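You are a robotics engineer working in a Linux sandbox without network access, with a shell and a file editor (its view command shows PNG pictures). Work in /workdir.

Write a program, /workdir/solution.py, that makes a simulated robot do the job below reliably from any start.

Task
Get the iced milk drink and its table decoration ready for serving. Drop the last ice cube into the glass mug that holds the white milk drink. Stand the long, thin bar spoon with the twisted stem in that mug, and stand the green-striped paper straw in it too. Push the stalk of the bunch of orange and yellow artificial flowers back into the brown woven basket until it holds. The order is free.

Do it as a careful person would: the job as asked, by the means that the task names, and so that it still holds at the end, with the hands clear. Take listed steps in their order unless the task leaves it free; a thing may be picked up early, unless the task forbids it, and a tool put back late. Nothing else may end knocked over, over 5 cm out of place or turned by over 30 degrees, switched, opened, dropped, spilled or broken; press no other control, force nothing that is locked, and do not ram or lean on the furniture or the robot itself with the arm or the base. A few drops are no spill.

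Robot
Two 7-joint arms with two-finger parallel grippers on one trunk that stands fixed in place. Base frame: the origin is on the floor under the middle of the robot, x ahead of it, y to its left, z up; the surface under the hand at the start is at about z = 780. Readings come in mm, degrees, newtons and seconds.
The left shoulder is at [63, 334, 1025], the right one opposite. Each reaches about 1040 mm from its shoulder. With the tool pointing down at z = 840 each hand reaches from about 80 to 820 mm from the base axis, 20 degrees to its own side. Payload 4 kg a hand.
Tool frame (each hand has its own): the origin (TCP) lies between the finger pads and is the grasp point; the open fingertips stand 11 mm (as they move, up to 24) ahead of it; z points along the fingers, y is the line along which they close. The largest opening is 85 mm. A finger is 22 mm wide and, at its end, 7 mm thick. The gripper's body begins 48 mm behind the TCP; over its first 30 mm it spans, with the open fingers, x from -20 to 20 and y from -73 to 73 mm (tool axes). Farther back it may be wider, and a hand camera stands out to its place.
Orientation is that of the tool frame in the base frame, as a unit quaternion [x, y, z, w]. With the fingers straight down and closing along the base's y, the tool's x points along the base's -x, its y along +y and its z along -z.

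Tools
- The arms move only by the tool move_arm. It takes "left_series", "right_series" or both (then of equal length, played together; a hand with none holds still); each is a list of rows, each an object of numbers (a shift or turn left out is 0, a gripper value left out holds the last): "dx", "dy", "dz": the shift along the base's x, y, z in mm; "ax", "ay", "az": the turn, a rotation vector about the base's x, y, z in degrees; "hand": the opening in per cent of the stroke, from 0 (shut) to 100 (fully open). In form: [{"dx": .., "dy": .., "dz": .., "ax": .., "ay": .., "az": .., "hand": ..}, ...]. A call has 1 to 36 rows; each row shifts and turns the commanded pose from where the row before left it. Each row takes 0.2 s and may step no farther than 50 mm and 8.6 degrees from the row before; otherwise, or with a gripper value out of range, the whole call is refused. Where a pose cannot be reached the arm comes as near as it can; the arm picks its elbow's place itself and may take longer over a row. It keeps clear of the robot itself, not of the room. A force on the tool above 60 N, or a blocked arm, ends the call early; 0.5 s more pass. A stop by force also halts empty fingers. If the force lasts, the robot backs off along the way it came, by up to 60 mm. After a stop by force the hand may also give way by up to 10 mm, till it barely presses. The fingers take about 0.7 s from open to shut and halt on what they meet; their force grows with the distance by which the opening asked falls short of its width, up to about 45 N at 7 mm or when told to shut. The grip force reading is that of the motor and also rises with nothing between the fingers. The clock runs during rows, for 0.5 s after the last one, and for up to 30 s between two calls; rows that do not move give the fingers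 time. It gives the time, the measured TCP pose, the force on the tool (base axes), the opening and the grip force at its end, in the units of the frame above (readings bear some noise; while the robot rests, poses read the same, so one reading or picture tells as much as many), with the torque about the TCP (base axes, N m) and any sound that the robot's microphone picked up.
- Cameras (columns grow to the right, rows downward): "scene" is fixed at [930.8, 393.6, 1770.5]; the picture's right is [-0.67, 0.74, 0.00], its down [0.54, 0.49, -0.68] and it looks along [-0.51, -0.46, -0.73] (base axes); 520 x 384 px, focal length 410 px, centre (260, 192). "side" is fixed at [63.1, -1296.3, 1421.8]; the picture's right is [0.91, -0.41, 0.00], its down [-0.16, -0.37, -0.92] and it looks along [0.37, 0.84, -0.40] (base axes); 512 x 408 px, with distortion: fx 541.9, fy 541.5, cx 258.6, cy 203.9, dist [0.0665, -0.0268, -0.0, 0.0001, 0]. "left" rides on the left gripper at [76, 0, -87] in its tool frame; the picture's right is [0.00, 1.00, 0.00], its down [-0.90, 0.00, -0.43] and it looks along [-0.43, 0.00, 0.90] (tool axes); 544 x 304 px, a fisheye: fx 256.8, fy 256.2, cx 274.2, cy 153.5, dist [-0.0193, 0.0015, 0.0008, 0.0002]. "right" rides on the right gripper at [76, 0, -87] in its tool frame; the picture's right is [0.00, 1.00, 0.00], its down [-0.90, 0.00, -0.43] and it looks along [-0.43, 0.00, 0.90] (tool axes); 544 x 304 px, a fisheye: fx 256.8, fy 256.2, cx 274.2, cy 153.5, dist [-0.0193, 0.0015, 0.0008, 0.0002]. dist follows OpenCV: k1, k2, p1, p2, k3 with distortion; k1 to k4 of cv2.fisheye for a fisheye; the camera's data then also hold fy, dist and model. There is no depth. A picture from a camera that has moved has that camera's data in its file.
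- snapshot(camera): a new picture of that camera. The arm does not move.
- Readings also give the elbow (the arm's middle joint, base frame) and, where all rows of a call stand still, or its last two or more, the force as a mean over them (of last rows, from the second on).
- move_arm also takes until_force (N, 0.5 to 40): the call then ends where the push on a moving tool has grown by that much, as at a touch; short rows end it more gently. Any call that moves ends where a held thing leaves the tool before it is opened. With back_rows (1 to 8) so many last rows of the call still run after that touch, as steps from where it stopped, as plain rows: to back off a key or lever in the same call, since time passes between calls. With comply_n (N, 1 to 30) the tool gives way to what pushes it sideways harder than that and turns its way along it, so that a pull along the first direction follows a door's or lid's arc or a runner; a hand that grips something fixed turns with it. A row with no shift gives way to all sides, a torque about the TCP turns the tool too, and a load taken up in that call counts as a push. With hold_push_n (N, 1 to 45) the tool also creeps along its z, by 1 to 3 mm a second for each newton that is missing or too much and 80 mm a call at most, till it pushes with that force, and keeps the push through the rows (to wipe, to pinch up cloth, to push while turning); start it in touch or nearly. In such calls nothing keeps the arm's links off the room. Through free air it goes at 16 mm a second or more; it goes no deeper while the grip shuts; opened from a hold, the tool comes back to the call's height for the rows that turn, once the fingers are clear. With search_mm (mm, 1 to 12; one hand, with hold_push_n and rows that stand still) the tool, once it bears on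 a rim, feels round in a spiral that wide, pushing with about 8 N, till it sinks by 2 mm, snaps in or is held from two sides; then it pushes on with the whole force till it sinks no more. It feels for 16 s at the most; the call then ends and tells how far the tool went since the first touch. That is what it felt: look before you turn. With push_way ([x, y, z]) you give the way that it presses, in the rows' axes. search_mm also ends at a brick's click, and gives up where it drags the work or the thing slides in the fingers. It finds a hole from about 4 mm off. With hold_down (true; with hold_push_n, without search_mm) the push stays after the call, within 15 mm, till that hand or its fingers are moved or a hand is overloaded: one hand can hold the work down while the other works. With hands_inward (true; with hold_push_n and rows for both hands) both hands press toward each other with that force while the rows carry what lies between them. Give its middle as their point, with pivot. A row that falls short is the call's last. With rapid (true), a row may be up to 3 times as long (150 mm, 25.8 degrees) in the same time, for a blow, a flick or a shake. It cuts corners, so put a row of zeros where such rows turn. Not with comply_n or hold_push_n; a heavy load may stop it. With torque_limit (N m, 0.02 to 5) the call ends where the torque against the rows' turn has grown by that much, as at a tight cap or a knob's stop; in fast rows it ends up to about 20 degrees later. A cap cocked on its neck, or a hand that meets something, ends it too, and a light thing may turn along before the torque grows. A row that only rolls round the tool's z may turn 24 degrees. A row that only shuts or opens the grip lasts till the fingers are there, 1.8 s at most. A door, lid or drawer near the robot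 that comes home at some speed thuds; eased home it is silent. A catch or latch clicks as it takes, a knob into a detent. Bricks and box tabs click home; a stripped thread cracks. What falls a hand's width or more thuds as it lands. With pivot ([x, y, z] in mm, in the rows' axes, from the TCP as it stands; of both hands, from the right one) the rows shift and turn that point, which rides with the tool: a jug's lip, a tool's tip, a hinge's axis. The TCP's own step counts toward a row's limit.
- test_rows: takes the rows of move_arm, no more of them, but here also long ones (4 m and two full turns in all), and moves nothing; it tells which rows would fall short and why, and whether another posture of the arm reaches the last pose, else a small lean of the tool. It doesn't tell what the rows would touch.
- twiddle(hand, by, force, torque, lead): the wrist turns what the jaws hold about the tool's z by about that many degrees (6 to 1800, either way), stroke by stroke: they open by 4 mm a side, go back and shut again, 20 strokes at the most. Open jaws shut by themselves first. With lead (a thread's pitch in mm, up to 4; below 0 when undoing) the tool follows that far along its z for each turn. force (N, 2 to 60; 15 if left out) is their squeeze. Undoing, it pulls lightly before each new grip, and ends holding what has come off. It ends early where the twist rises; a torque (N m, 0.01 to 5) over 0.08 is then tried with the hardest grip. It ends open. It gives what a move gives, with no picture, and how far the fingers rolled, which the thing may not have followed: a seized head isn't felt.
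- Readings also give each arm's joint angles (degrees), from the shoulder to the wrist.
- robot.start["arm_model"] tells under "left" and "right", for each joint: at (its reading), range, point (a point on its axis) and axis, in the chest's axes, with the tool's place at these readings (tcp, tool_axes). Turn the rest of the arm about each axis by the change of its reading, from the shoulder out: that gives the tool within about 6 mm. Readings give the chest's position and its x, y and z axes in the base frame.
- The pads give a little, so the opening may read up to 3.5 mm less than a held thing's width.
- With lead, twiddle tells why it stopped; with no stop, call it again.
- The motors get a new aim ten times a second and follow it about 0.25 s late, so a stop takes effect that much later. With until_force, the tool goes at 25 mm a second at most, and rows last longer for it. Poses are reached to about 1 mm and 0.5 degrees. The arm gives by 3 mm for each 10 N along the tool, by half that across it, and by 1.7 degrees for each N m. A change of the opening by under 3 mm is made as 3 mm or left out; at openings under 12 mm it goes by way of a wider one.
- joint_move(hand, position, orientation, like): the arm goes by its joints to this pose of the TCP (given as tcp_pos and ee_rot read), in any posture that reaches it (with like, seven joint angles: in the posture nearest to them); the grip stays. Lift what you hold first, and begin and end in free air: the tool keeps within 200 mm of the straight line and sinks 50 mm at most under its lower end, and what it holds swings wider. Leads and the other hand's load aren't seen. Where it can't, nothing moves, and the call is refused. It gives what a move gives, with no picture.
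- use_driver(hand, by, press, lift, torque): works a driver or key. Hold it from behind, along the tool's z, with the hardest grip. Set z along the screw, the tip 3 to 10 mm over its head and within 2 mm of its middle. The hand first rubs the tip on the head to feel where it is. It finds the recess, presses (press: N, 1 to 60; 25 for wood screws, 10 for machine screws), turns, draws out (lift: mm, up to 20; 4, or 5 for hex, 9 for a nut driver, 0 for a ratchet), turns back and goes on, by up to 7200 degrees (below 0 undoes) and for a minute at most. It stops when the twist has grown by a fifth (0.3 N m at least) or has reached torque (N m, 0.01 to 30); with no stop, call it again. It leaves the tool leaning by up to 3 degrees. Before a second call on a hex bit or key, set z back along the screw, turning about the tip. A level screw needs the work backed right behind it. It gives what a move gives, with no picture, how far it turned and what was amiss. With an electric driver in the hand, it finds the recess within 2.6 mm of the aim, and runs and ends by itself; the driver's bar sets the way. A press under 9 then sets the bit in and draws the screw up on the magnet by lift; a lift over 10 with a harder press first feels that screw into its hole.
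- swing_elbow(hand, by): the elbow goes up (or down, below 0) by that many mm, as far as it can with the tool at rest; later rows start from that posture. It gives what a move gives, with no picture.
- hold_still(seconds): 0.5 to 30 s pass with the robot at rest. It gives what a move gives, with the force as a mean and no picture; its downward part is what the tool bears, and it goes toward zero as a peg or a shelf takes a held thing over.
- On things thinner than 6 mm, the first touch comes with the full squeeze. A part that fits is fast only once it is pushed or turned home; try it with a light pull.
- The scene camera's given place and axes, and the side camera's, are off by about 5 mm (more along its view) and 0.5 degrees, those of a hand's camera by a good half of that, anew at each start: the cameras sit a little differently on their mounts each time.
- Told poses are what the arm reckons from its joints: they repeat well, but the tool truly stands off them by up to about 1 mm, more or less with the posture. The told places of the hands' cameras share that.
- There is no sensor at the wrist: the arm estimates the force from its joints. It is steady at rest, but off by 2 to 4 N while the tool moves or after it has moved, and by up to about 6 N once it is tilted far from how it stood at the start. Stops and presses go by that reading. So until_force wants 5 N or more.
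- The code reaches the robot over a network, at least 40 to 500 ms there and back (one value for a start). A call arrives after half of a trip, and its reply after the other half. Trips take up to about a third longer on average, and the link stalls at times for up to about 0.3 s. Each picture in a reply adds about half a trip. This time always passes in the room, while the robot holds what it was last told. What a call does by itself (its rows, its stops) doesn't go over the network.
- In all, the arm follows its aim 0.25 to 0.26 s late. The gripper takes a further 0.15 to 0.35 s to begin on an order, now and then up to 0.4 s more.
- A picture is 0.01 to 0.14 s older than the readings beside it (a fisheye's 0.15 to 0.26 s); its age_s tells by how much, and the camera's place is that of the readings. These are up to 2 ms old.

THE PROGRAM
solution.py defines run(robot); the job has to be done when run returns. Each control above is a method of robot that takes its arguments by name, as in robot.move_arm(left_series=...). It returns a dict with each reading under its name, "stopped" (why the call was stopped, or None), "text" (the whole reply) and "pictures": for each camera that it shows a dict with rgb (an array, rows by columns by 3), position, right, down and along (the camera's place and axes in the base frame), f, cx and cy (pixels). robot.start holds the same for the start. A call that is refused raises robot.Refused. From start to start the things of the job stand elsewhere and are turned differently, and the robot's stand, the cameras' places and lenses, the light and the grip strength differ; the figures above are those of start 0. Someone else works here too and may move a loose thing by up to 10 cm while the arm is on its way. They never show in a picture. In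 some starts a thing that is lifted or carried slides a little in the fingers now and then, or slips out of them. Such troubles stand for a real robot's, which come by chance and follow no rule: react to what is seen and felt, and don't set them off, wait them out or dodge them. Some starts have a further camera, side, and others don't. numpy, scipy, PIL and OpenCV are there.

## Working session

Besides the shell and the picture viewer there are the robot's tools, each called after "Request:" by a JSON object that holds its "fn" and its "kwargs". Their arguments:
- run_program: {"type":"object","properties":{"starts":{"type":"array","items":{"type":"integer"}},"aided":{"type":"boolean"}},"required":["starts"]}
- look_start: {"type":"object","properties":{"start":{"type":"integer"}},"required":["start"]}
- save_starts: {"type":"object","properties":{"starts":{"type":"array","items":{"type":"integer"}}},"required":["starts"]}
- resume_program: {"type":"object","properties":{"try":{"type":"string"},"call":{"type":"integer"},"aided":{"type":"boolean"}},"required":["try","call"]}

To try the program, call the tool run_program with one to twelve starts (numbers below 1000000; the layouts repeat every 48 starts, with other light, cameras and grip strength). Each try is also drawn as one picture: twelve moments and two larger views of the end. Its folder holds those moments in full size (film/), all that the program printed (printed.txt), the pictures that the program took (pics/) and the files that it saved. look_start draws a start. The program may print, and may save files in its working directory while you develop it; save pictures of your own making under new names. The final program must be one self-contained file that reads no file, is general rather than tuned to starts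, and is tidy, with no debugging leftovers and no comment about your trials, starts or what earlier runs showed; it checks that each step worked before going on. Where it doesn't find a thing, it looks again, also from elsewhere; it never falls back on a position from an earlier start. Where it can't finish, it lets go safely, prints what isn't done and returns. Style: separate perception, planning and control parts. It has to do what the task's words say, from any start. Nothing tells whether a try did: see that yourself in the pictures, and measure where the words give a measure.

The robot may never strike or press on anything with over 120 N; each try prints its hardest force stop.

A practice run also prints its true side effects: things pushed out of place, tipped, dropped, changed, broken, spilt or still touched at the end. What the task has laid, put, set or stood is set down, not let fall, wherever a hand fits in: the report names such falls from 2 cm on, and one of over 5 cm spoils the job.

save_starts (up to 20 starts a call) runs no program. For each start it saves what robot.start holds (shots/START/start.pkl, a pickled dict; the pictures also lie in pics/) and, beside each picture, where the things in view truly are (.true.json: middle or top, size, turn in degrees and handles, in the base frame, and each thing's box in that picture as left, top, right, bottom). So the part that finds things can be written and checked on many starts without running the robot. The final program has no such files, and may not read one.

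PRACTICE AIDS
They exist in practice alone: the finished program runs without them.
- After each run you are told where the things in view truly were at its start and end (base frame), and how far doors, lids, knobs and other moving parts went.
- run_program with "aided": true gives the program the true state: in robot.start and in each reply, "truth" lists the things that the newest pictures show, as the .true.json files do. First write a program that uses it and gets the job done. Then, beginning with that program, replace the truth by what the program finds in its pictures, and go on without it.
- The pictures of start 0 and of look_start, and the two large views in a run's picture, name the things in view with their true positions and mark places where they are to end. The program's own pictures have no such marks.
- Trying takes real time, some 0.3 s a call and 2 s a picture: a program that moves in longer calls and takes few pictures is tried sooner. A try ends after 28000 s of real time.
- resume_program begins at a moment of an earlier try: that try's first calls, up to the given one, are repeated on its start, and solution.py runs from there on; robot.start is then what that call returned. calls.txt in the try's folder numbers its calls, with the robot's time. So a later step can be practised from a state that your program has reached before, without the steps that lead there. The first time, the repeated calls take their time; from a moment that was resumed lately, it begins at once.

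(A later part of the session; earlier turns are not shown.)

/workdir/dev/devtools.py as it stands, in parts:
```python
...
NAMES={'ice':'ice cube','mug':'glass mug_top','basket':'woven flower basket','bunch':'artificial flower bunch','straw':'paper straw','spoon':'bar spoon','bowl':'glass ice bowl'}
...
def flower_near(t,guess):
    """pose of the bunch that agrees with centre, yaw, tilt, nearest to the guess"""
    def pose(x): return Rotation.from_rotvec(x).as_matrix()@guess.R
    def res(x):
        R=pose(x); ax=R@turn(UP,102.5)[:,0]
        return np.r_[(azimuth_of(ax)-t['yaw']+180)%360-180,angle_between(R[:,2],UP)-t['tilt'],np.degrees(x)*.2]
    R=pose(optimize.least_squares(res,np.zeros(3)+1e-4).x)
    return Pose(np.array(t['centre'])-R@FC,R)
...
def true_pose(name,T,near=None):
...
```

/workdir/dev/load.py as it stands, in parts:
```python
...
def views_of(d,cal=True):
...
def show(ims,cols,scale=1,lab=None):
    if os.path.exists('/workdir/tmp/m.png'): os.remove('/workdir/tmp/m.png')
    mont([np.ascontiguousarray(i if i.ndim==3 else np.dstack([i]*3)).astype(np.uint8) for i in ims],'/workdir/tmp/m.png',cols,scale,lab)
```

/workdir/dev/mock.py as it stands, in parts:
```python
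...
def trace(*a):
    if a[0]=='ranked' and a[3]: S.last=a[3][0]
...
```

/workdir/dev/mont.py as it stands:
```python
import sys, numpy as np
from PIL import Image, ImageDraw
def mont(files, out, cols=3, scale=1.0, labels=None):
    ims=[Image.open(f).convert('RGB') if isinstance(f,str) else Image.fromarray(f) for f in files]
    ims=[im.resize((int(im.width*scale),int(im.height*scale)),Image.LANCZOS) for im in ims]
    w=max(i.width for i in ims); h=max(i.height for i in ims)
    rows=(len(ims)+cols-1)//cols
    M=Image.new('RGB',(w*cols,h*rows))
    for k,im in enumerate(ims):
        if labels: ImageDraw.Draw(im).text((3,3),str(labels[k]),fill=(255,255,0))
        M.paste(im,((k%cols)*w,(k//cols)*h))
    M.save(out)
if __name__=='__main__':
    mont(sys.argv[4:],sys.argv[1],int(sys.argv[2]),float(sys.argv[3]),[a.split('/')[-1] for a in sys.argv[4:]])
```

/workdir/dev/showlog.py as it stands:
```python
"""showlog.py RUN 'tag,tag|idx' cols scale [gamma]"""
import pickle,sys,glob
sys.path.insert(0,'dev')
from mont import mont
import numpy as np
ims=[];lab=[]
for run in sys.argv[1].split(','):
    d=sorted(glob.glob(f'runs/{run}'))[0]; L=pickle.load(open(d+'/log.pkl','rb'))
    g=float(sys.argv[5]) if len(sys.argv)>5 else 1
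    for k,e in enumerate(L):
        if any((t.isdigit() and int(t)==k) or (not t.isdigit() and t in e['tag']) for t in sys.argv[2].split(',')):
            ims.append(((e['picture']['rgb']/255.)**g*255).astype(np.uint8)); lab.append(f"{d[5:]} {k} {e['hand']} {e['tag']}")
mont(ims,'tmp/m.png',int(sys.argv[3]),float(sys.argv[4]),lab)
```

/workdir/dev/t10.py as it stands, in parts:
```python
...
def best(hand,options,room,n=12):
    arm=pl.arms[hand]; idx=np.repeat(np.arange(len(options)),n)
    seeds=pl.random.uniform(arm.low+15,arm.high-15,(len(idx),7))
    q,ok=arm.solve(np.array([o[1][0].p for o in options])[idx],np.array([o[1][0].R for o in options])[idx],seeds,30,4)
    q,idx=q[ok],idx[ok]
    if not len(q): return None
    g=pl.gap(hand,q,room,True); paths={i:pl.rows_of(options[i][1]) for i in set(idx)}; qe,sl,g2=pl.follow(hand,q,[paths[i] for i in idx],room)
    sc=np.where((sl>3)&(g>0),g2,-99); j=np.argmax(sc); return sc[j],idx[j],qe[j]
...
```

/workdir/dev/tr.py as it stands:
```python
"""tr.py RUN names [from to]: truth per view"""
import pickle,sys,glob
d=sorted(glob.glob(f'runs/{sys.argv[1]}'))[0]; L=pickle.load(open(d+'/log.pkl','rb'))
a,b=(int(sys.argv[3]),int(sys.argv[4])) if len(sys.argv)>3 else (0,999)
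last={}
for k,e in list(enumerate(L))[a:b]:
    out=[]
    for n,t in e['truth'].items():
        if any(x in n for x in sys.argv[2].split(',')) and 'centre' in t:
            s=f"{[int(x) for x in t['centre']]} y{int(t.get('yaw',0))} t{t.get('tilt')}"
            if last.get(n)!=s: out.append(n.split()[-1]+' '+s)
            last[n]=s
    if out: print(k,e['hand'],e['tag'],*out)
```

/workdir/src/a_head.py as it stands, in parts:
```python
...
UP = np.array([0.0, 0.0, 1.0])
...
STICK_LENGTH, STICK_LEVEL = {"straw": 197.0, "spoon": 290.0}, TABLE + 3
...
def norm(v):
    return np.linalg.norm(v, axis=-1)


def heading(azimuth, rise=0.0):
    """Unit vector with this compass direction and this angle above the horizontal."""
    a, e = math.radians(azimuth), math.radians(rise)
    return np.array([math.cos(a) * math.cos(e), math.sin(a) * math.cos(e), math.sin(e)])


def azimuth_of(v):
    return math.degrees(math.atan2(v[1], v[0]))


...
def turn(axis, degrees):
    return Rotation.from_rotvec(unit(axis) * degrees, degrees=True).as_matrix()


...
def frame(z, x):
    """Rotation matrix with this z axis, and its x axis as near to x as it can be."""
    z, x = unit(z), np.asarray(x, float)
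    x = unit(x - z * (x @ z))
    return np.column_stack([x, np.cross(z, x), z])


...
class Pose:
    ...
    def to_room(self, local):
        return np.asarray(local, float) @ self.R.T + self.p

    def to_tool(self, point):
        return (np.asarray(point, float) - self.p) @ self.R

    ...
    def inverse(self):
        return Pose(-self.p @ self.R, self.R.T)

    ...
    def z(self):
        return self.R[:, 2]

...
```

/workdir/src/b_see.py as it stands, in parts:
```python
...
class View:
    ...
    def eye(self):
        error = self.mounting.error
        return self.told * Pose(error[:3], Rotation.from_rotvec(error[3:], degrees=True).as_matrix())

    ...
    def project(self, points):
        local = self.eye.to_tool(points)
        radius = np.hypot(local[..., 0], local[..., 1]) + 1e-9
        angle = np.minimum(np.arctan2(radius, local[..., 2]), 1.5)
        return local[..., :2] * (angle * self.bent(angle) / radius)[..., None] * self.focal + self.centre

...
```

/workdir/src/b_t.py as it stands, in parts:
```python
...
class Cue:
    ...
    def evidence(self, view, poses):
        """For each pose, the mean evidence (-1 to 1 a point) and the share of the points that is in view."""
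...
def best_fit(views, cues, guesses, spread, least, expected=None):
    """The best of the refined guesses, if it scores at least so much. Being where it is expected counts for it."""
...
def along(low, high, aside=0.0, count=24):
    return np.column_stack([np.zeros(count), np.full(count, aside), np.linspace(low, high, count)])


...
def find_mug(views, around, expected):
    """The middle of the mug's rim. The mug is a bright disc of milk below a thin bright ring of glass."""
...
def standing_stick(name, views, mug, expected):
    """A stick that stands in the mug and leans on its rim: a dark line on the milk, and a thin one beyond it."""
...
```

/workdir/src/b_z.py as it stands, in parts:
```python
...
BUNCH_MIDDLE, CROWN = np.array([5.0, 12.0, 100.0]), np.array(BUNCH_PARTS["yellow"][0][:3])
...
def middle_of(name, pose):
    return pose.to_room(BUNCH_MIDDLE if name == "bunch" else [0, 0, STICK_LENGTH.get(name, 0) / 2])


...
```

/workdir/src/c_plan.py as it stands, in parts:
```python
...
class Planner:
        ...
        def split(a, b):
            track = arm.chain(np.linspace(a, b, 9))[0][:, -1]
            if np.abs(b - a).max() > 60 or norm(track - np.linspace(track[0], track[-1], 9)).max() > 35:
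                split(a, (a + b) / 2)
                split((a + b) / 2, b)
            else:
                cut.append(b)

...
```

View /workdir/tmp/m.png

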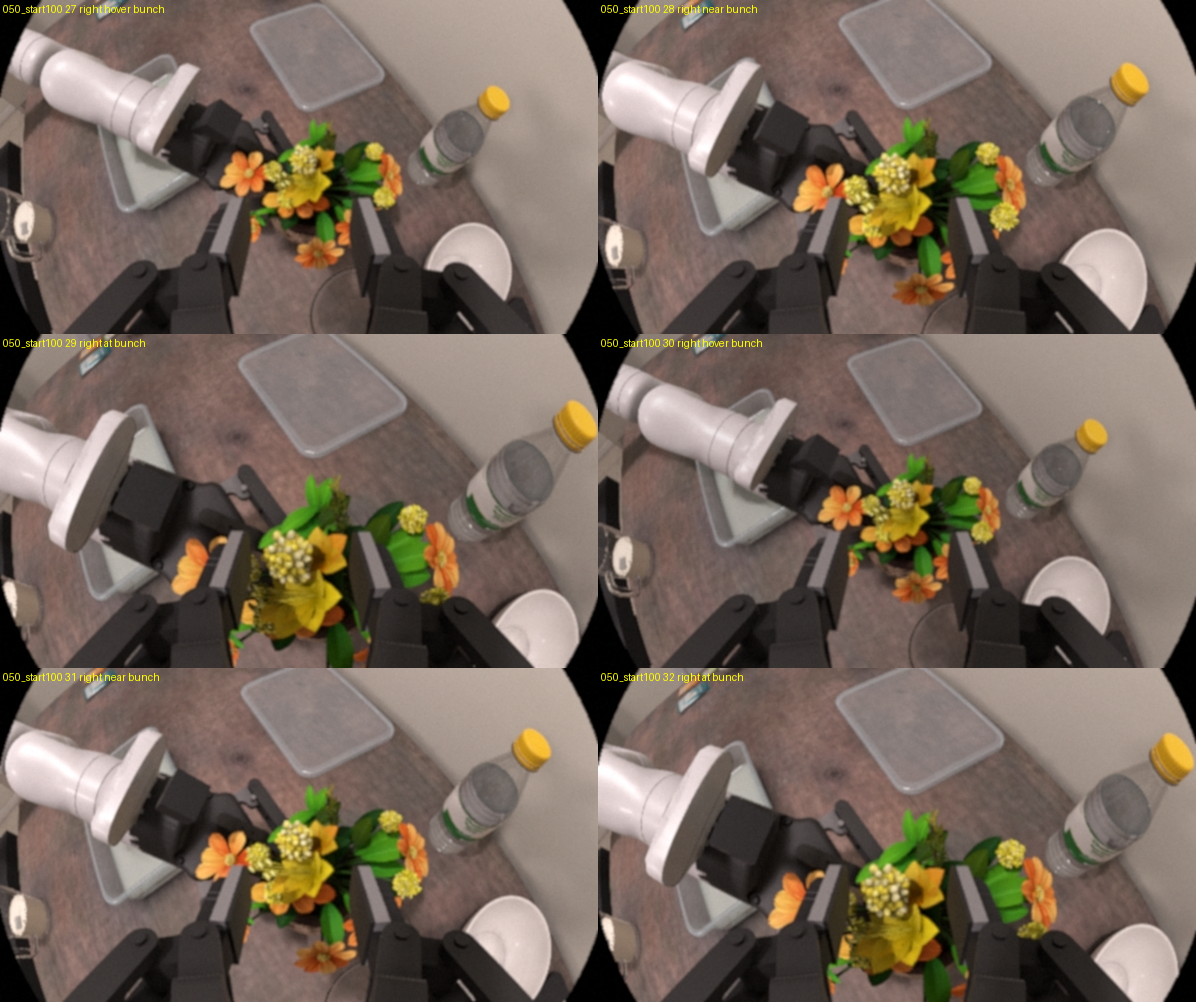

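```bash
cd /workdir && cat > dev/crown.py <<'E'
exec(open('/workdir/dev/load.py').read())
import re
for d in sorted(glob.glob('/workdir/runs/'+sys.argv[1])):
    L=pickle.load(open(d+'/log.pkl','rb')); tr=open(d+'/trace.txt').read().split('\n')
    for k,e in enumerate(L):
        if e['hand']=='right' and e['tag'] in('at bunch','at crown'):
            i=next(i for i,l in enumerate(tr) if l.strip().startswith(f'view {k} '))
            w=re.search(r' w ([\d.]+)',tr[i+1]).group(1)
            tool=Pose(*e['tool']); t=e['truth'].get(NAMES['bunch'])
            g=[f for x in L[:k] for f in x.get('found',[]) if f[0]=='bunch' and f[2]]
            if not t: continue
            guess=Pose(*g[-1][2]) if g else Pose(np.zeros(3),turn(UP,t['yaw']-102.5))
            b=flower_near(t,guess); loc=b.inverse()*tool
            print(d[14:],k,'w',w,'crown',np.round(tool.to_tool(b.to_room(CROWN)),1),'ball2',np.round(tool.to_tool(b.to_room([42,-14,115]))),'az',round(azimuth_of(loc.R[:,0]*np.sign(loc.R[2,0]+.3))),'pitch',round(-np.degrees(np.arcsin(loc.z[2]))),'x',round(tool.p[0]))
E
python dev/crown.py '04[679]*'; python dev/crown.py '050*'
```

```text
046_start13 42 w 22.8 crown [-1.8 -1.2 16.9] ball2 [-16. -29.  34.] az -109 pitch 61 x 756
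046_start2 30 w 19.6 crown [-0.7 -2.3 18.7] ball2 [-12. -35.  25.] az -84 pitch 37 x 938
047_start100 30 w 19.6 crown [-0.3 -0.7 18.6] ball2 [ -5. -31.  36.] az -71 pitch 46 x 855
047_start101 32 w 19.6 crown [ 0.1  2.3 19.9] ball2 [25. -7. 43.] az -32 pitch 87 x 591
047_start102 42 w 20.1 crown [-0.5  1.2 22.9] ball2 [-35.   2.  28.] az 168 pitch 53 x 844
047_start103 30 w 19.6 crown [ 0.   1.9 19.4] ball2 [24. -7. 43.] az -33 pitch 88 x 576
047_start104 30 w 19.5 crown [ 0.   0.1 18.6] ball2 [-32.   9.  31.] az 148 pitch 66 x 650
047_start105 30 w 19.5 crown [-0.1 -0.4 17.4] ball2 [-11. -32.  27.] az -77 pitch 36 x 925
047_start106 30 w 0.0 crown [ 0.6  2.1 25.6] ball2 [ -3. -25.  47.] az -48 pitch 37 x 789
047_start107 32 w 19.7 crown [ 0.2  0.4 18. ] ball2 [ -4. -29.  37.] az -53 pitch 38 x 832
047_start108 32 w 19.7 crown [ 0.3 -0.7 18.5] ball2 [-32.   6.  31.] az 153 pitch 66 x 685
047_start109 30 w 19.6 crown [-0.2  0.1 18.1] ball2 [-32.   6.  31.] az 152 pitch 66 x 746
047_start110 30 w 19.7 crown [-0.2 -0.1 17.9] ball2 [ -7. -31.  33.] az -64 pitch 37 x 872
047_start111 30 w 19.5 crown [-0.2 -1.4 18.9] ball2 [-33.   3.  31.] az 159 pitch 66 x 649
049_start100 25 w 18.5 crown [-5.4 -3.1 25.8] ball2 [-25. -27.  42.] az -111 pitch 44 x 857
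049_start100 32 w 19.3 crown [-11.4  -2.8  26.5] ball2 [-46.  -3.  34.] az 168 pitch 59 x 844
049_start100 38 w 0.0 crown [-23.9  -1.9  86.8] ball2 [-58.  -2.  94.] az 168 pitch 58 x 821
049_start100 41 w 0.0 crown [-15.8  -3.4  27.7] ball2 [-50.  -3.  35.] az 167 pitch 58 x 842
049_start100 44 w 0.0 crown [-14.   -4.7  28.1] ball2 [-49.  -6.  32.] az 170 pitch 52 x 837
049_start100 49 w 0.0 crown [-4.1 -5.1 27.8] ball2 [-26. -29.  42.] az -116 pitch 43 x 837
049_start100 52 w 0.0 crown [-5.1 -6.3 28.3] ball2 [-26. -30.  43.] az -115 pitch 45 x 853
049_start100 55 w 19.6 crown [-6.3 -8.8 26.6] ball2 [-28. -32.  42.] az -128 pitch 58 x 865
049_start100 61 w 0.0 crown [-3.  -6.4 28.4] ball2 [-16. -31.  50.] az -103 pitch 58 x 867
049_start100 64 w 0.0 crown [-3.6 -5.2 28.4] ball2 [-15. -30.  51.] az -86 pitch 46 x 868
049_start100 67 w 0.0 crown [-3.3 -6.8 28.7] ball2 [-15. -33.  49.] az -87 pitch 46 x 868
049_start100 72 w 0.0 crown [-3.8 -4.8 29.2] ball2 [-18. -28.  51.] az -94 pitch 46 x 867
049_start100 75 w 0.0 crown [-3.5 -7.6 30.7] ball2 [-17. -32.  52.] az -91 pitch 45 x 870
049_start100 78 w 0.0 crown [-3.  -6.8 30.1] ball2 [-13. -33.  51.] az -83 pitch 48 x 868
049_start100 83 w 0.0 crown [-3.1 -4.  30.9] ball2 [-17. -27.  54.] az -93 pitch 46 x 868
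049_start100 86 w 0.0 crown [-3.4 -5.2 29.9] ball2 [-15. -31.  51.] az -87 pitch 46 x 867
049_start100 89 w 0.0 crown [-2.5 -6.5 28.9] ball2 [-15. -32.  50.] az -90 pitch 48 x 868
049_start103 71 w 0.0 crown [-0.3 -3.  26.2] ball2 [  7. -26.  52.] az -83 pitch 86 x 576
049_start103 74 w 18.9 crown [ 2.6 -2.9 25.8] ball2 [ 18. -25.  48.] az -68 pitch 85 x 573
049_start103 81 w 0.0 crown [-1.4 -7.3 29. ] ball2 [  5. -29.  55.] az -85 pitch 85 x 577
049_start103 84 w 0.0 crown [-4.4 -8.4 28.3] ball2 [ -7. -33.  53.] az -106 pitch 87 x 578
049_start103 87 w 0.0 crown [-2.1 -6.7 30.3] ball2 [ -4. -33.  54.] az -104 pitch 86 x 574
049_start103 92 w 0.0 crown [-0.9 -6.7 30.4] ball2 [ 13. -26.  56.] az -69 pitch 86 x 586
049_start103 95 w 0.0 crown [-4.1 -8.8 28.3] ball2 [ -6. -33.  53.] az -104 pitch 85 x 584
049_start103 98 w 0.0 crown [-0.7 -8.  30.6] ball2 [ -4. -33.  54.] az -105 pitch 85 x 585
049_start103 103 w 0.0 crown [-2.6 -9.3 31.1] ball2 [  7. -30.  58.] az -81 pitch 85 x 599
049_start103 106 w 0.0 crown [-3.6 -9.5 30.8] ball2 [ -6. -34.  55.] az -103 pitch 85 x 603
049_start103 109 w 0.0 crown [ -2.6 -10.   31. ] ball2 [ -4. -35.  55.] az -103 pitch 87 x 612
049_start103 114 w 0.0 crown [-1.8 -9.6 31.7] ball2 [  7. -30.  59.] az -79 pitch 83 x 624
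049_start103 117 w 0.0 crown [ -2.3 -10.4  33.3] ball2 [  7. -33.  58.] az -78 pitch 87 x 623
049_start103 120 w 0.0 crown [ 0.5 -7.9 35.5] ball2 [ 14. -29.  60.] az -67 pitch 86 x 622
049_start103 125 w 0.0 crown [-1.5 -8.  29.8] ball2 [  6. -29.  57.] az -84 pitch 84 x 626
049_start103 128 w 0.0 crown [-4.2 -9.4 33. ] ball2 [ -8. -33.  59.] az -108 pitch 84 x 632
049_start103 131 w 0.0 crown [  0.5 -10.3  36.4] ball2 [ 14. -32.  61.] az -70 pitch 89 x 639
049_start103 136 w 19.2 crown [-1.4 -4.9 26.1] ball2 [ -1. -30.  50.] az -100 pitch 88 x 633
050_start100 29 w 35.3 crown [-2.7 -4.3 18.5] ball2 [-23. -29.  34.] az -111 pitch 45 x 858
050_start100 32 w 35.3 crown [-2.1 -5.  17.9] ball2 [-22. -29.  33.] az -112 pitch 44 x 859
050_start100 35 w 35.3 crown [-1.8 -4.5 18.4] ball2 [-22. -29.  34.] az -111 pitch 44 x 858
050_start100 51 w 35.3 crown [-1.8 -4.6 17.2] ball2 [-26. -28.  25.] az -121 pitch 35 x 854
050_start100 54 w 19.9 crown [-1.4 -2.9 17.8] ball2 [-25. -27.  26.] az -120 pitch 36 x 853
050_start101 29 w 19.6 crown [ 2.3 -3.1 19.2] ball2 [ 11. -27.  44.] az -79 pitch 88 x 591
050_start102 29 w 35.6 crown [-1.7 -3.9 19.2] ball2 [-23. -28.  34.] az -114 pitch 44 x 854
050_start102 32 w 35.6 crown [-2.7 -4.5 18.2] ball2 [-24. -29.  33.] az -113 pitch 44 x 855
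050_start102 35 w 23.2 crown [-3.  -3.7 19.4] ball2 [-24. -28.  34.] az -113 pitch 44 x 854
050_start103 31 w 19.9 crown [-1.   1.1 20.2] ball2 [-11.  24.  45.] az 101 pitch 89 x 577
050_start110 29 w 24.1 crown [-2.1 -3.3 20.3] ball2 [-26. -27.  28.] az -119 pitch 35 x 872
050_start143 29 w 19.8 crown [ 3.2 -1.4 19.5] ball2 [ 11. -25.  44.] az -80 pitch 87 x 513
```

```bash
cd /workdir && ls runs/050_start100 | head; grep -n "" runs/050_start100/calls.txt | sed -n '165,200p' | cut -c1-150; grep -l "arm_model" dev/*.py; grep -n -B2 -A6 "view 26" runs/050_start100/trace.txt | cut -c1-140; grep -n -A14 "def crown_grasps" runs/047_start100/*.py | head -30
```

```text
calls.txt
film
film.png
log.pkl
pics
printed.txt
solution.py
trace.txt
165:165 282.0 s move_arm
166:166 283.7 s move_arm
167:167 286.2 s joint_move
168:168 289.2 s joint_move
169:169 290.3 s move_arm
170:170 292.6 s move_arm
171:171 293.7 s hold_still
172:172 296.9 s joint_move
173:173 299.5 s joint_move
174:174 306.0 s move_arm
175:175 309.3 s move_arm
176:176 310.5 s hold_still
177:177 310.7 s snapshot
178:178 312.2 s move_arm
179:179 313.9 s move_arm
180:180 316.6 s move_arm
181:181 318.5 s move_arm
182:182 320.3 s joint_move
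183:183 321.5 s hold_still
184:184 321.6 s snapshot
185:185 324.6 s joint_move
186:186 325.7 s hold_still
187:187 325.9 s snapshot
188:188 329.5 s move_arm
189:189 332.6 s joint_move
190:190 333.8 s hold_still
191:191 333.9 s snapshot
192:192 336.6 s move_arm
193:193 337.7 s hold_still
194:194 337.9 s snapshot
195:195 339.1 s move_arm
196:196 341.7 s move_arm
197:197 342.9 s hold_still
198:198 343.1 s snapshot
199:199 344.4 s move_arm
200:200 345.6 s hold_still
dev/base0.py
dev/t1.py
127-    short -0.2 [1.3, -0.9, 0.1]
128-[221.6] rows left 7 p [857.0, -120.2, 882.0] q [0, 84, -62, 55, 2, 0, 66] F [0.6, -0.8, 0.5] w 9.2 38.3
129:    view 26 left handover
130-[225.0] rows right 1 p [330.1, -500.3, 1149.8] q [-16, 0, 17, 87, 0, 92, 123] F [0.8, 0.1, -0.9] w 43.7 0.0
131-    ranked right 150 [(103, 87), (103, 88), (104, 88), (104, 88)]
132-[227.6] hop right p [623.7, -392.1, 1131.4] q [-10, 27, 11, 60, -24, 85, 96] F [0.0, 0.6, -0.5] w 43.7 0.1
133-[229.9] hop right p [819.9, -192.1, 1078.6] q [-2, 54, 9, 32, -49, 78, 70] F [0.2, 1.1, -1.6] w 43.7 0.0
134-    view 27 right hover bunch
135-    FOUND bunch [ 866. -150.  936.] err [-0.6 -1.1  0.8] scores 0.88
554:def crown_grasps(bunch):
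555-    """Options (hover, near, pinch) that take the topmost berry ball of a bunch that stands up."""
556-    options = []
557-    for azimuth, pitch, roll in itertools.product(range(-180, 180, 12), (88, 70, 55, 45, 36), (0, 20, -20)):
558-        R = frame(heading(azimuth, -pitch), heading(azimuth, 90 - pitch)) @ turn(UP, roll)
559-        pinch = Pose.placing([0, 0, CROWN_DEPTH], bunch.to_room(CROWN), R)
560-        awkward = abs((azimuth_of(R[:, 1] @ bunch.R) + 35) % 180 - 90)
561-        if roll == 0 or pitch < 60:
562-            options.append(((88 - pitch) / 2 + max(0, awkward - 25) + abs(roll),
563-                            [pinch.shifted(-pinch.z * 90 + UP * 25), pinch.shifted(-pinch.z * 50), pinch]))
564-    return options
565-
566-
567-# ======================================================================================
568-# Control
```

```bash
cd /workdir && cat > tmp/x.py <<'E'
exec(open('/workdir/dev/load.py').read())
ims=[];lab=[]
for d,k in (('047_start100',30),('050_start100',29),('050_start100',54),('050_start101',28),('047_start108',32),('047_start110',30)):
    L=pickle.load(open('/workdir/runs/'+d+'/log.pkl','rb')); ims.append(L[k]['picture']['rgb'][110:304,170:380]); lab.append(f'{d} {k}')
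show(ims,3,2.2,lab)
E
python tmp/x.py
```

```text
(no output)
```

View /workdir/tmp/m.png

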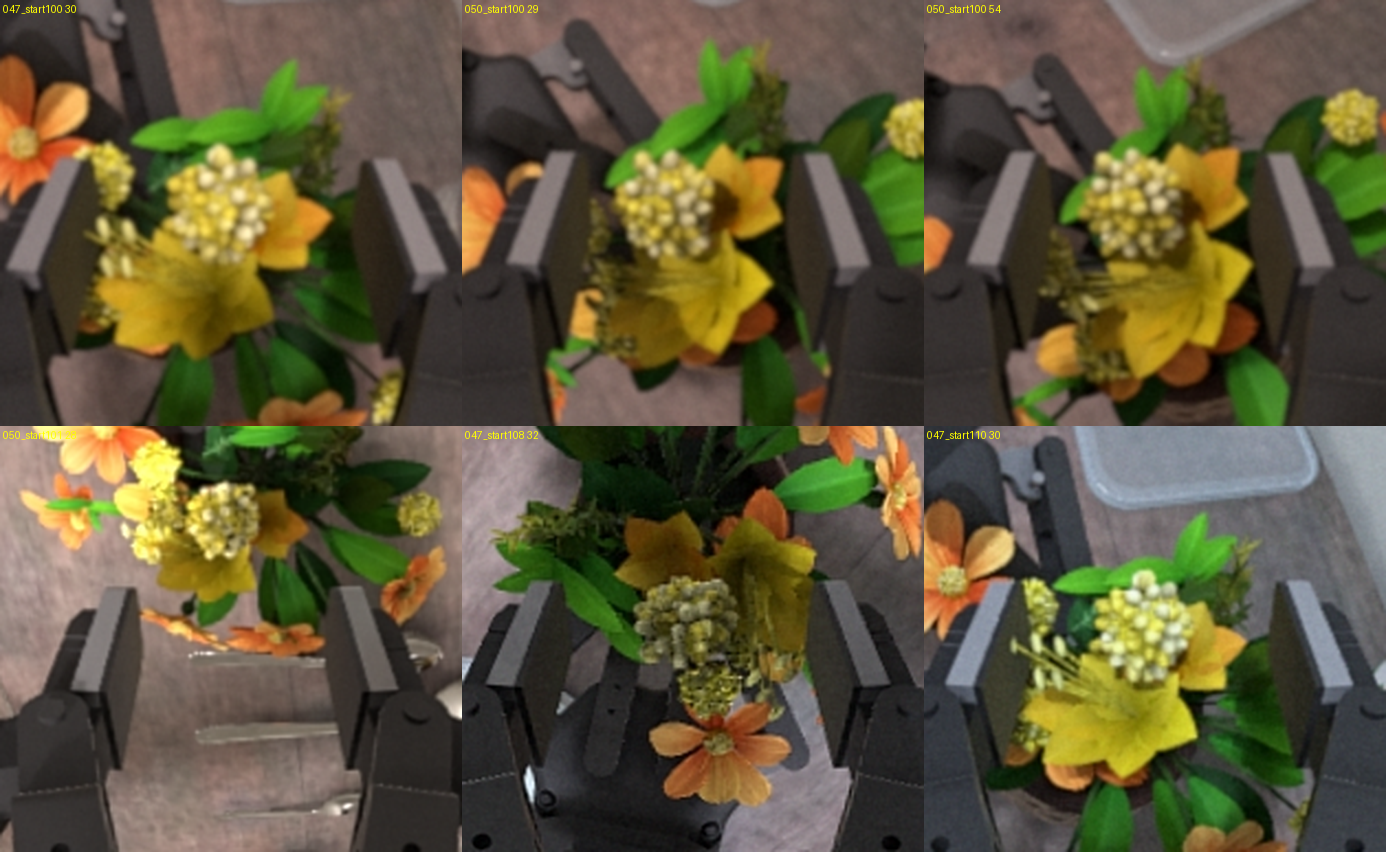

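```bash
cd /workdir && python dev/tr.py 050_start102 "bar spoon" | head -20; awk '/pressed to/{f=1} f' runs/050_start102/trace.txt | sed -n '17,60p' | cut -c1-260; python dev/showlog.py 050_start102 "hover spoon,near spoon,at spoon,up spoon" 3 0.9
```

```text
0 left survey spoon [381, -379, 784] y-54 t0
42 right hover spoon spoon [395, -442, 784] y-55 t0
46 right shut spoon spoon [396, -441, 784] y-55 t0
47 right up spoon spoon [396, -439, 784] y-56 t0
    view 39 right inspect
    FOUND bunch [ 854. -109.  904.] err [-2.7  1.1  2.6] scores 0.82
[310.1] rows right 1 p [753.8, -84.6, 1039.9] q [36, 35, 24, 76, -11, 30, 54] F [0.2, -1.9, -0.4] w 28.5 0.0
    ranked right 30 [(0, 51), (0, 51), (0, 64), (0, 64)]
[313.5] hop right p [573.6, -237.9, 1019.5] q [26, 17, 20, 96, -6, 47, 90] F [-0.5, -1.0, -0.2] w 28.5 0.1
[316.1] hop right p [342.1, -326.2, 1003.6] q [17, -1, 16, 116, 0, 65, 124] F [1.3, -0.4, -0.8] w 28.5 0.0
    view 40 right hover spoon
    FOUND spoon [ 384. -383.  783.] err [ 3.  -3.8 -1. ] scores 0.42 0.42 0.25 0.24 0.19 0.18
[320.6] rows right 7 p [344.9, -328.4, 858.7] q [13, 15, 15, 132, -7, 34, 133] F [-1.7, -0.6, 0.9] w 28.5 0.0
    view 41 right near spoon
    FOUND spoon [ 384. -381.  783.] err [ 2.7 -2.  -1. ] scores 0.43 0.43 0.24 0.18 0.17 0.16
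[323.7] rows right 1 p [344.3, -327.5, 858.9] q [12, 15, 15, 132, -7, 34, 134] F [-1.5, -0.5, -0.1] w 28.5 0.1
[326.9] rows right 11 {'until_force': 12} p [344.9, -327.3, 807.2] q [8, 24, 10, 135, -11, 22, 138] F [-0.8, 0.7, 1.2] w 28.5 0.0 stopped in row 11 (right hand): the force on the tool changed by as much as was asked; the commanded pose now lies on the row's li
[327.7] rows right 1 p [344.7, -327.2, 807.2] q [8, 24, 10, 135, -11, 22, 138] F [-1.1, 0.9, 0.6] w 28.5 0.0
[329.1] rows right 4 p [342.6, -326.5, 859.8] q [11, 15, 13, 132, -6, 34, 133] F [-0.1, -0.1, -0.6] w 28.5 0.1
[331.6] rows right 10 p [343.6, -327.4, 1004.5] q [13, 0, 13, 115, 0, 65, 126] F [-2.2, -0.3, -0.1] w 28.5 0.1
    TROUBLE the fingers meet something on their way to the spoon
[333.5] rows right 1 p [343.9, -327.6, 1004.1] q [13, 0, 13, 115, 0, 65, 126] F [-2.3, -0.4, 0.0] w 28.5 0.1
    ranked right 30 [(0, 34), (0, 34), (0, 42), (0, 57)]
[335.2] hop right p [343.9, -327.6, 1004.1] q [13, 0, 13, 115, 0, 65, 126] F [-2.4, -0.6, 0.0] w 28.5 0.1
    view 42 right hover spoon
    FOUND spoon [ 395. -442.  783.] err [ 0.5 -0.2 -1. ] scores 0.59 0.24 0.22 0.18 0.17 0.10
[338.2] rows right 1 p [343.9, -327.6, 1004.1] q [13, 0, 13, 115, 0, 65, 126] F [-2.5, -0.6, -0.1] w 28.5 0.0
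    ranked right 30 [(0, 23), (0, 25), (0, 31), (0, 34)]
[340.5] hop right p [357.6, -387.6, 1003.7] q [6, 2, 18, 113, 0, 65, 137] F [-0.9, 0.1, 0.0] w 28.5 0.0
    view 43 right hover spoon
    FOUND spoon [ 396. -443.  783.] err [ 0.5 -0.9 -1. ] scores 0.54 0.54 0.25 0.24 0.24 0.22
[345.5] rows right 7 p [358.1, -387.4, 859.7] q [2, 17, 16, 128, -8, 35, 144] F [-1.9, -0.4, -0.3] w 28.5 0.1
    view 44 right near spoon
    FOUND spoon [ 397. -443.  783.] err [ 1.9 -1.  -1. ] scores 0.58 0.58 0.27 0.23 0.17 0.17
[348.6] rows right 1 p [359.5, -387.9, 859.5] q [2, 17, 16, 128, -8, 35, 144] F [-2.8, 0.0, -0.2] w 28.5 0.1
[351.4] rows right 11 {'until_force': 12} p [359.2, -388.0, 804.1] q [-2, 26, 11, 132, -12, 23, 148] F [0.1, -0.6, 0.4] w 28.5 0.1
    view 45 right at spoon
[353.9] rows right 1 p [359.2, -387.9, 804.3] q [-2, 26, 11, 132, -12, 23, 148] F [0.3, -0.9, 0.6] w 4.0 38.7
    view 46 right shut spoon
[356.9] rows right 17 p [358.5, -388.0, 882.0] q [3, 14, 16, 127, -6, 40, 143] F [-0.5, 0.2, -1.2] w 0.0 35.0 stopped in row 7 (right hand): the held thing left the tool; the commanded pose is now the measured one
[359.6] rows right 11 p [358.2, -388.2, 1004.0] q [4, 2, 16, 113, 0, 65, 137] F [-2.2, -0.2, -0.2] w 0.0 34.3
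    view 47 right up spoon
    TROUBLE the spoon has slipped out of the right hand
[363.1] rows right 1 p [358.1, -388.2, 1004.5] q [4, 2, 16, 113, 0, 65, 137] F [-1.9, -0.2, -0.1] w 27.9 0.1
    ranked right 4 [(1, 7), (1, 7), (1, 8), (1, 8)]
[365.4] hop right p [330.4, -500.2, 1150.1] q [-6, 0, 26, 87, 0, 92, 123] F [-0.8, -0.7, -0.8] w 27.9 0.1
[367.7] rows left 1 p [330.1, 500.3, 1150.4] q [-43, 1, -11, 86, 0, 92, 32] F [-0.5, 0.1, 0.0] w 85.2 0.0
    ranked left 96 [(13, 9), (13, 10), (1, 12), (1, 13)]
```

View /workdir/tmp/m.png

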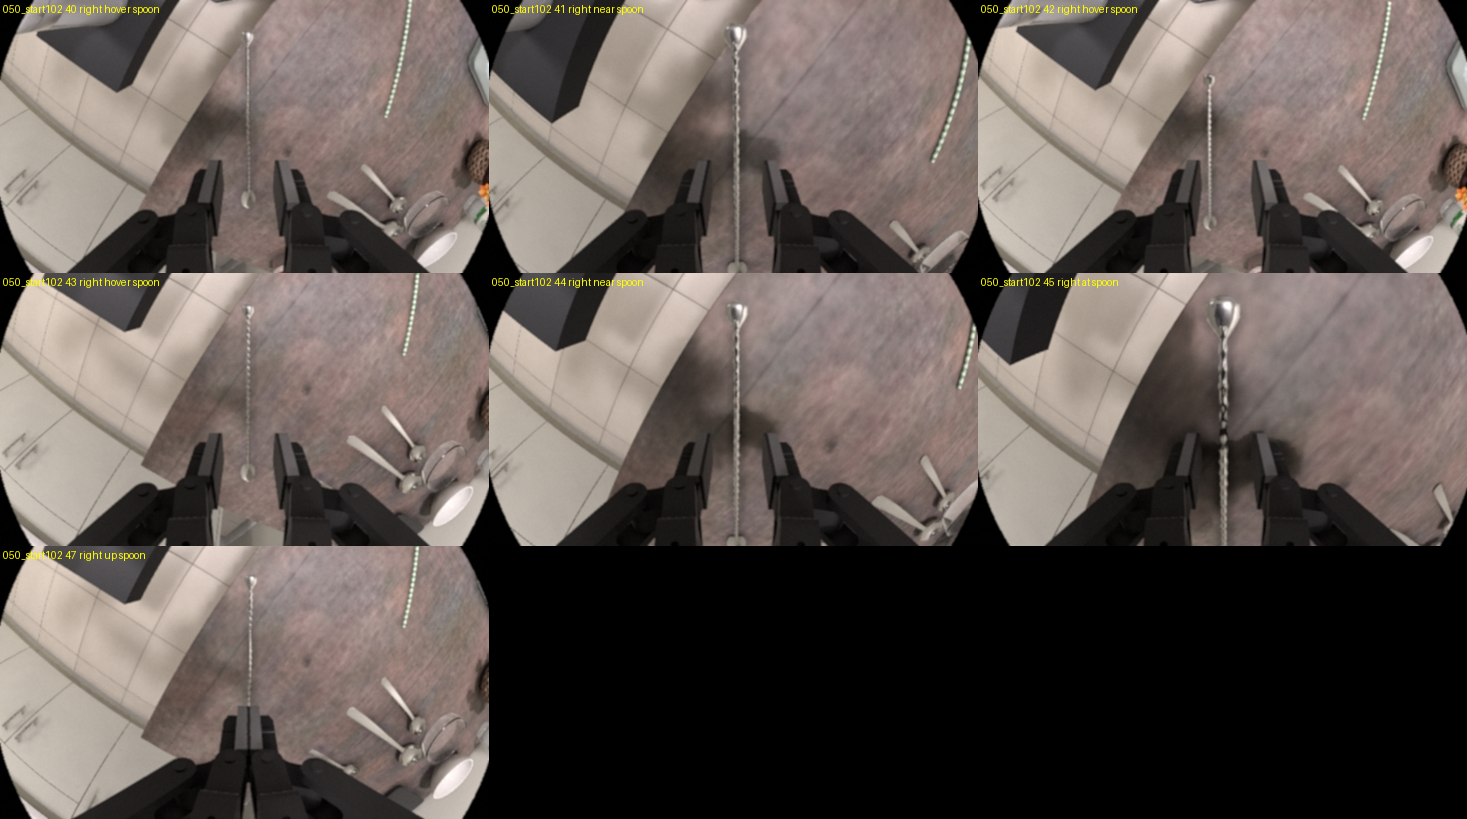

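```bash
cd /workdir && cat > dev/evst.py <<'E'
"""standing-stick scores on all pairs of inspect views that show the mug"""
exec(open('/workdir/dev/load.py').read())
def cases(pat):
    for d in sorted(sum([glob.glob('/workdir/runs/'+p) for p in pat.split(',')],[])):
        V=views_of(d); k=0; T={}; n=0
        while k<len(V)-1:
            T.update(V[k].truth)
            a,b=V[k],V[k+1]
            if 'inspect' in a.tag and 'inspect' in b.tag and 'glass mug_top' in T and T.get('glass mug',{}).get('tilt',0)<10:
                T.update(b.truth); mug=true_pose('mug',T)
                if all(norm(v.project(mug.p[None])[0]-v.centre)<40 for v in (a,b)):
                    n+=1
                    if n<8: yield d,k,[a,b],mug,dict(T)
                k+=1
            k+=1
def tstand(name,T,mug):
    t=T.get(NAMES[name])
    if not t or t['centre'][2]<850 or norm((np.array(t['centre'])-mug.p)[:2])>70: return None
    c=np.array(t['centre']); best=None
    for y in (t['yaw'],t['yaw']+180):
        z=heading(y,t['tilt']); f=c-z*STICK_LENGTH[name]/2; e=abs(norm((f+z*(912-f[2])/z[2]-mug.p)[:2])-39)+max(0,norm((f-mug.p)[:2])-30)
        if best is None or e<best[0]: best=(e,Pose(f,frame(z,UP)))
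    return best[1]
if __name__=='__main__':
  for d,k,vs,mug,T in cases(sys.argv[1]):
    mug=find_mug(vs,mug.p,mug) or mug; out=[]
    for name in ('spoon','straw'):
        t=tstand(name,T,mug); standing_stick(name,vs,mug,None); s,p=best_fit.fits[0]
        out.append(f"{name} {'IN ' if t else 'out'} {s:5.2f}"+(f" e{norm(middle_of(name,p)-middle_of(name,t)):4.1f}" if t else '      '))
    print(d[14:],k,*out,'dist',round(norm(vs[0].eye.p-mug.p)),flush=True)
E
export OMP_NUM_THREADS=1; (python dev/evst.py '046*,047*' > tmp/a.txt 2>&1 & python dev/evst.py '049*,050*' > tmp/b.txt 2>&1; wait); cat tmp/a.txt tmp/b.txt
```

```text
049_start100 13 spoon out  0.08       straw out -0.34       dist 334
049_start100 102 spoon IN   0.41 e 5.7 straw out -0.32       dist 335
049_start100 110 spoon IN   0.32 e 9.7 straw IN   0.34 e10.2 dist 334
049_start100 150 spoon IN   0.41 e15.4 straw IN   0.40 e 3.0 dist 334
049_start101 13 spoon out  0.09       straw out -0.30       dist 329
049_start101 15 spoon out  0.12       straw out -0.36       dist 236
049_start101 185 spoon IN   0.35 e 8.0 straw out -0.39       dist 330
049_start102 13 spoon out  0.14       straw out -0.35       dist 331
049_start102 125 spoon IN   0.44 e 0.7 straw out -0.41       dist 331
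049_start102 133 spoon IN   0.33 e 1.5 straw IN   0.61 e24.4 dist 331
049_start103 13 spoon out  0.04       straw out -0.31       dist 332
049_start103 146 spoon IN   0.37 e 2.3 straw out -0.23       dist 333
049_start103 154 spoon IN   0.50 e 1.2 straw IN   0.36 e 3.6 dist 332
050_start100 15 spoon out  0.05       straw out -0.32       dist 244
050_start100 73 spoon IN   0.24 e 0.8 straw out -0.34       dist 335
050_start100 85 spoon IN   0.29 e 2.4 straw IN   0.58 e 1.0 dist 334
050_start101 15 spoon out  0.07       straw out -0.30       dist 239
050_start101 44 spoon IN   0.37 e 2.6 straw out -0.37       dist 330
050_start101 56 spoon IN   0.37 e 2.2 straw IN   0.31 e17.8 dist 330
050_start102 15 spoon out  0.17       straw out -0.35       dist 240
050_start102 48 spoon out  0.21       straw out -0.41       dist 330
050_start102 50 spoon out  0.23       straw out -0.36       dist 330
050_start102 62 spoon out  0.41       straw IN   0.34 e 1.4 dist 331
050_start103 17 spoon out  0.11       straw out -0.29       dist 243
050_start103 46 spoon IN   0.46 e 1.3 straw out -0.30       dist 333
050_start103 58 spoon IN   0.51 e 7.5 straw IN   0.39 e 8.4 dist 332
050_start110 15 spoon out  0.15       straw out -0.41       dist 241
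050_start110 44 spoon IN   0.57 e 2.0 straw out -0.40       dist 331
050_start110 56 spoon IN   0.36 e 3.3 straw IN   0.28 e 1.9 dist 331
050_start143 15 spoon out  0.07       straw out -0.38       dist 245
```

```bash
cd /workdir && cat > tmp/x.py <<'E'
import sys; sys.argv=['x','050*']; __name__='x'
exec(open('/workdir/dev/evst.py').read())
ob=best_fit
def bf(views,cues,*a,**k):
    bf.cues=cues; return ob(views,cues,*a,**k)
ims=[];lab=[]
best_fit=bf
for d,k,vs,mug,T in cases('050*'):
    if k<20: continue
    mug=find_mug(vs,mug.p,mug) or mug
    standing_stick('spoon',vs,mug,None); s,p=bf.fits[0]
    P=Pose(p.p[None],p.R[None]); ev=np.array([[c.evidence(v,P) for c in bf.cues] for v in vs])[...,0]
    print(d[14:],k,round(s,2),np.round(ev[...,0].sum(0)/ev[...,1].sum(0),2),np.round(ev[...,1].sum(0),1))
    if (d[-3:],k) in (('100',73),('102',48),('102',50),('102',62)):
        for v in vs:
            im=v.rgb.copy()
            for u in v.project(p.to_room(along(0,290,0,6))): cv2.circle(im,tuple(np.round(u).astype(int)),1,(255,0,0),-1)
            ims.append(im[10:290,130:410]); lab.append(f'{d[14:]} {k}')
show(ims,4,1.3,lab)
E
python tmp/x.py
```

```text
050_start100 73 0.24 [0.05 0.3  0.23 0.85 0.51 0.72] [1.8 1.9 1.9 1.7 1.7 1.8]
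050_start100 85 0.29 [0.16 0.22 0.28 0.84 0.77 0.7 ] [1.8 1.9 1.9 1.7 1.7 1.8]
050_start101 44 0.37 [0.37 0.34 0.23 0.86 0.83 0.66] [1.9 1.9 2.  1.7 1.7 1.8]
050_start101 56 0.37 [0.41 0.42 0.21 0.76 0.84 0.49] [1.9 1.9 2.  1.7 1.7 1.8]
050_start102 48 0.21 [0.08 0.19 0.39 0.39 0.14 0.77] [1.9 2.  1.1 1.8 1.8 1.9]
050_start102 50 0.23 [0.12 0.34 0.45 0.27 0.13 0.76] [1.9 2.  1.2 1.8 1.8 1.9]
050_start102 62 0.41 [0.47 0.55 0.29 0.61 0.58 0.46] [1.9 2.  2.  1.8 1.8 1.9]
050_start103 46 0.46 [0.41 0.57 0.34 0.87 0.84 0.7 ] [1.9 1.9 1.9 1.7 1.7 1.8]
050_start103 58 0.51 [0.47 0.59 0.51 0.83 0.84 0.48] [1.9 2.  2.  1.8 1.8 1.9]
050_start110 44 0.57 [0.51 0.55 0.63 0.88 0.82 0.73] [1.9 1.9 1.2 1.7 1.7 1.9]
050_start110 56 0.36 [0.27 0.4  0.4  0.78 0.83 0.32] [1.9 1.9 1.2 1.7 1.7 1.9]
```

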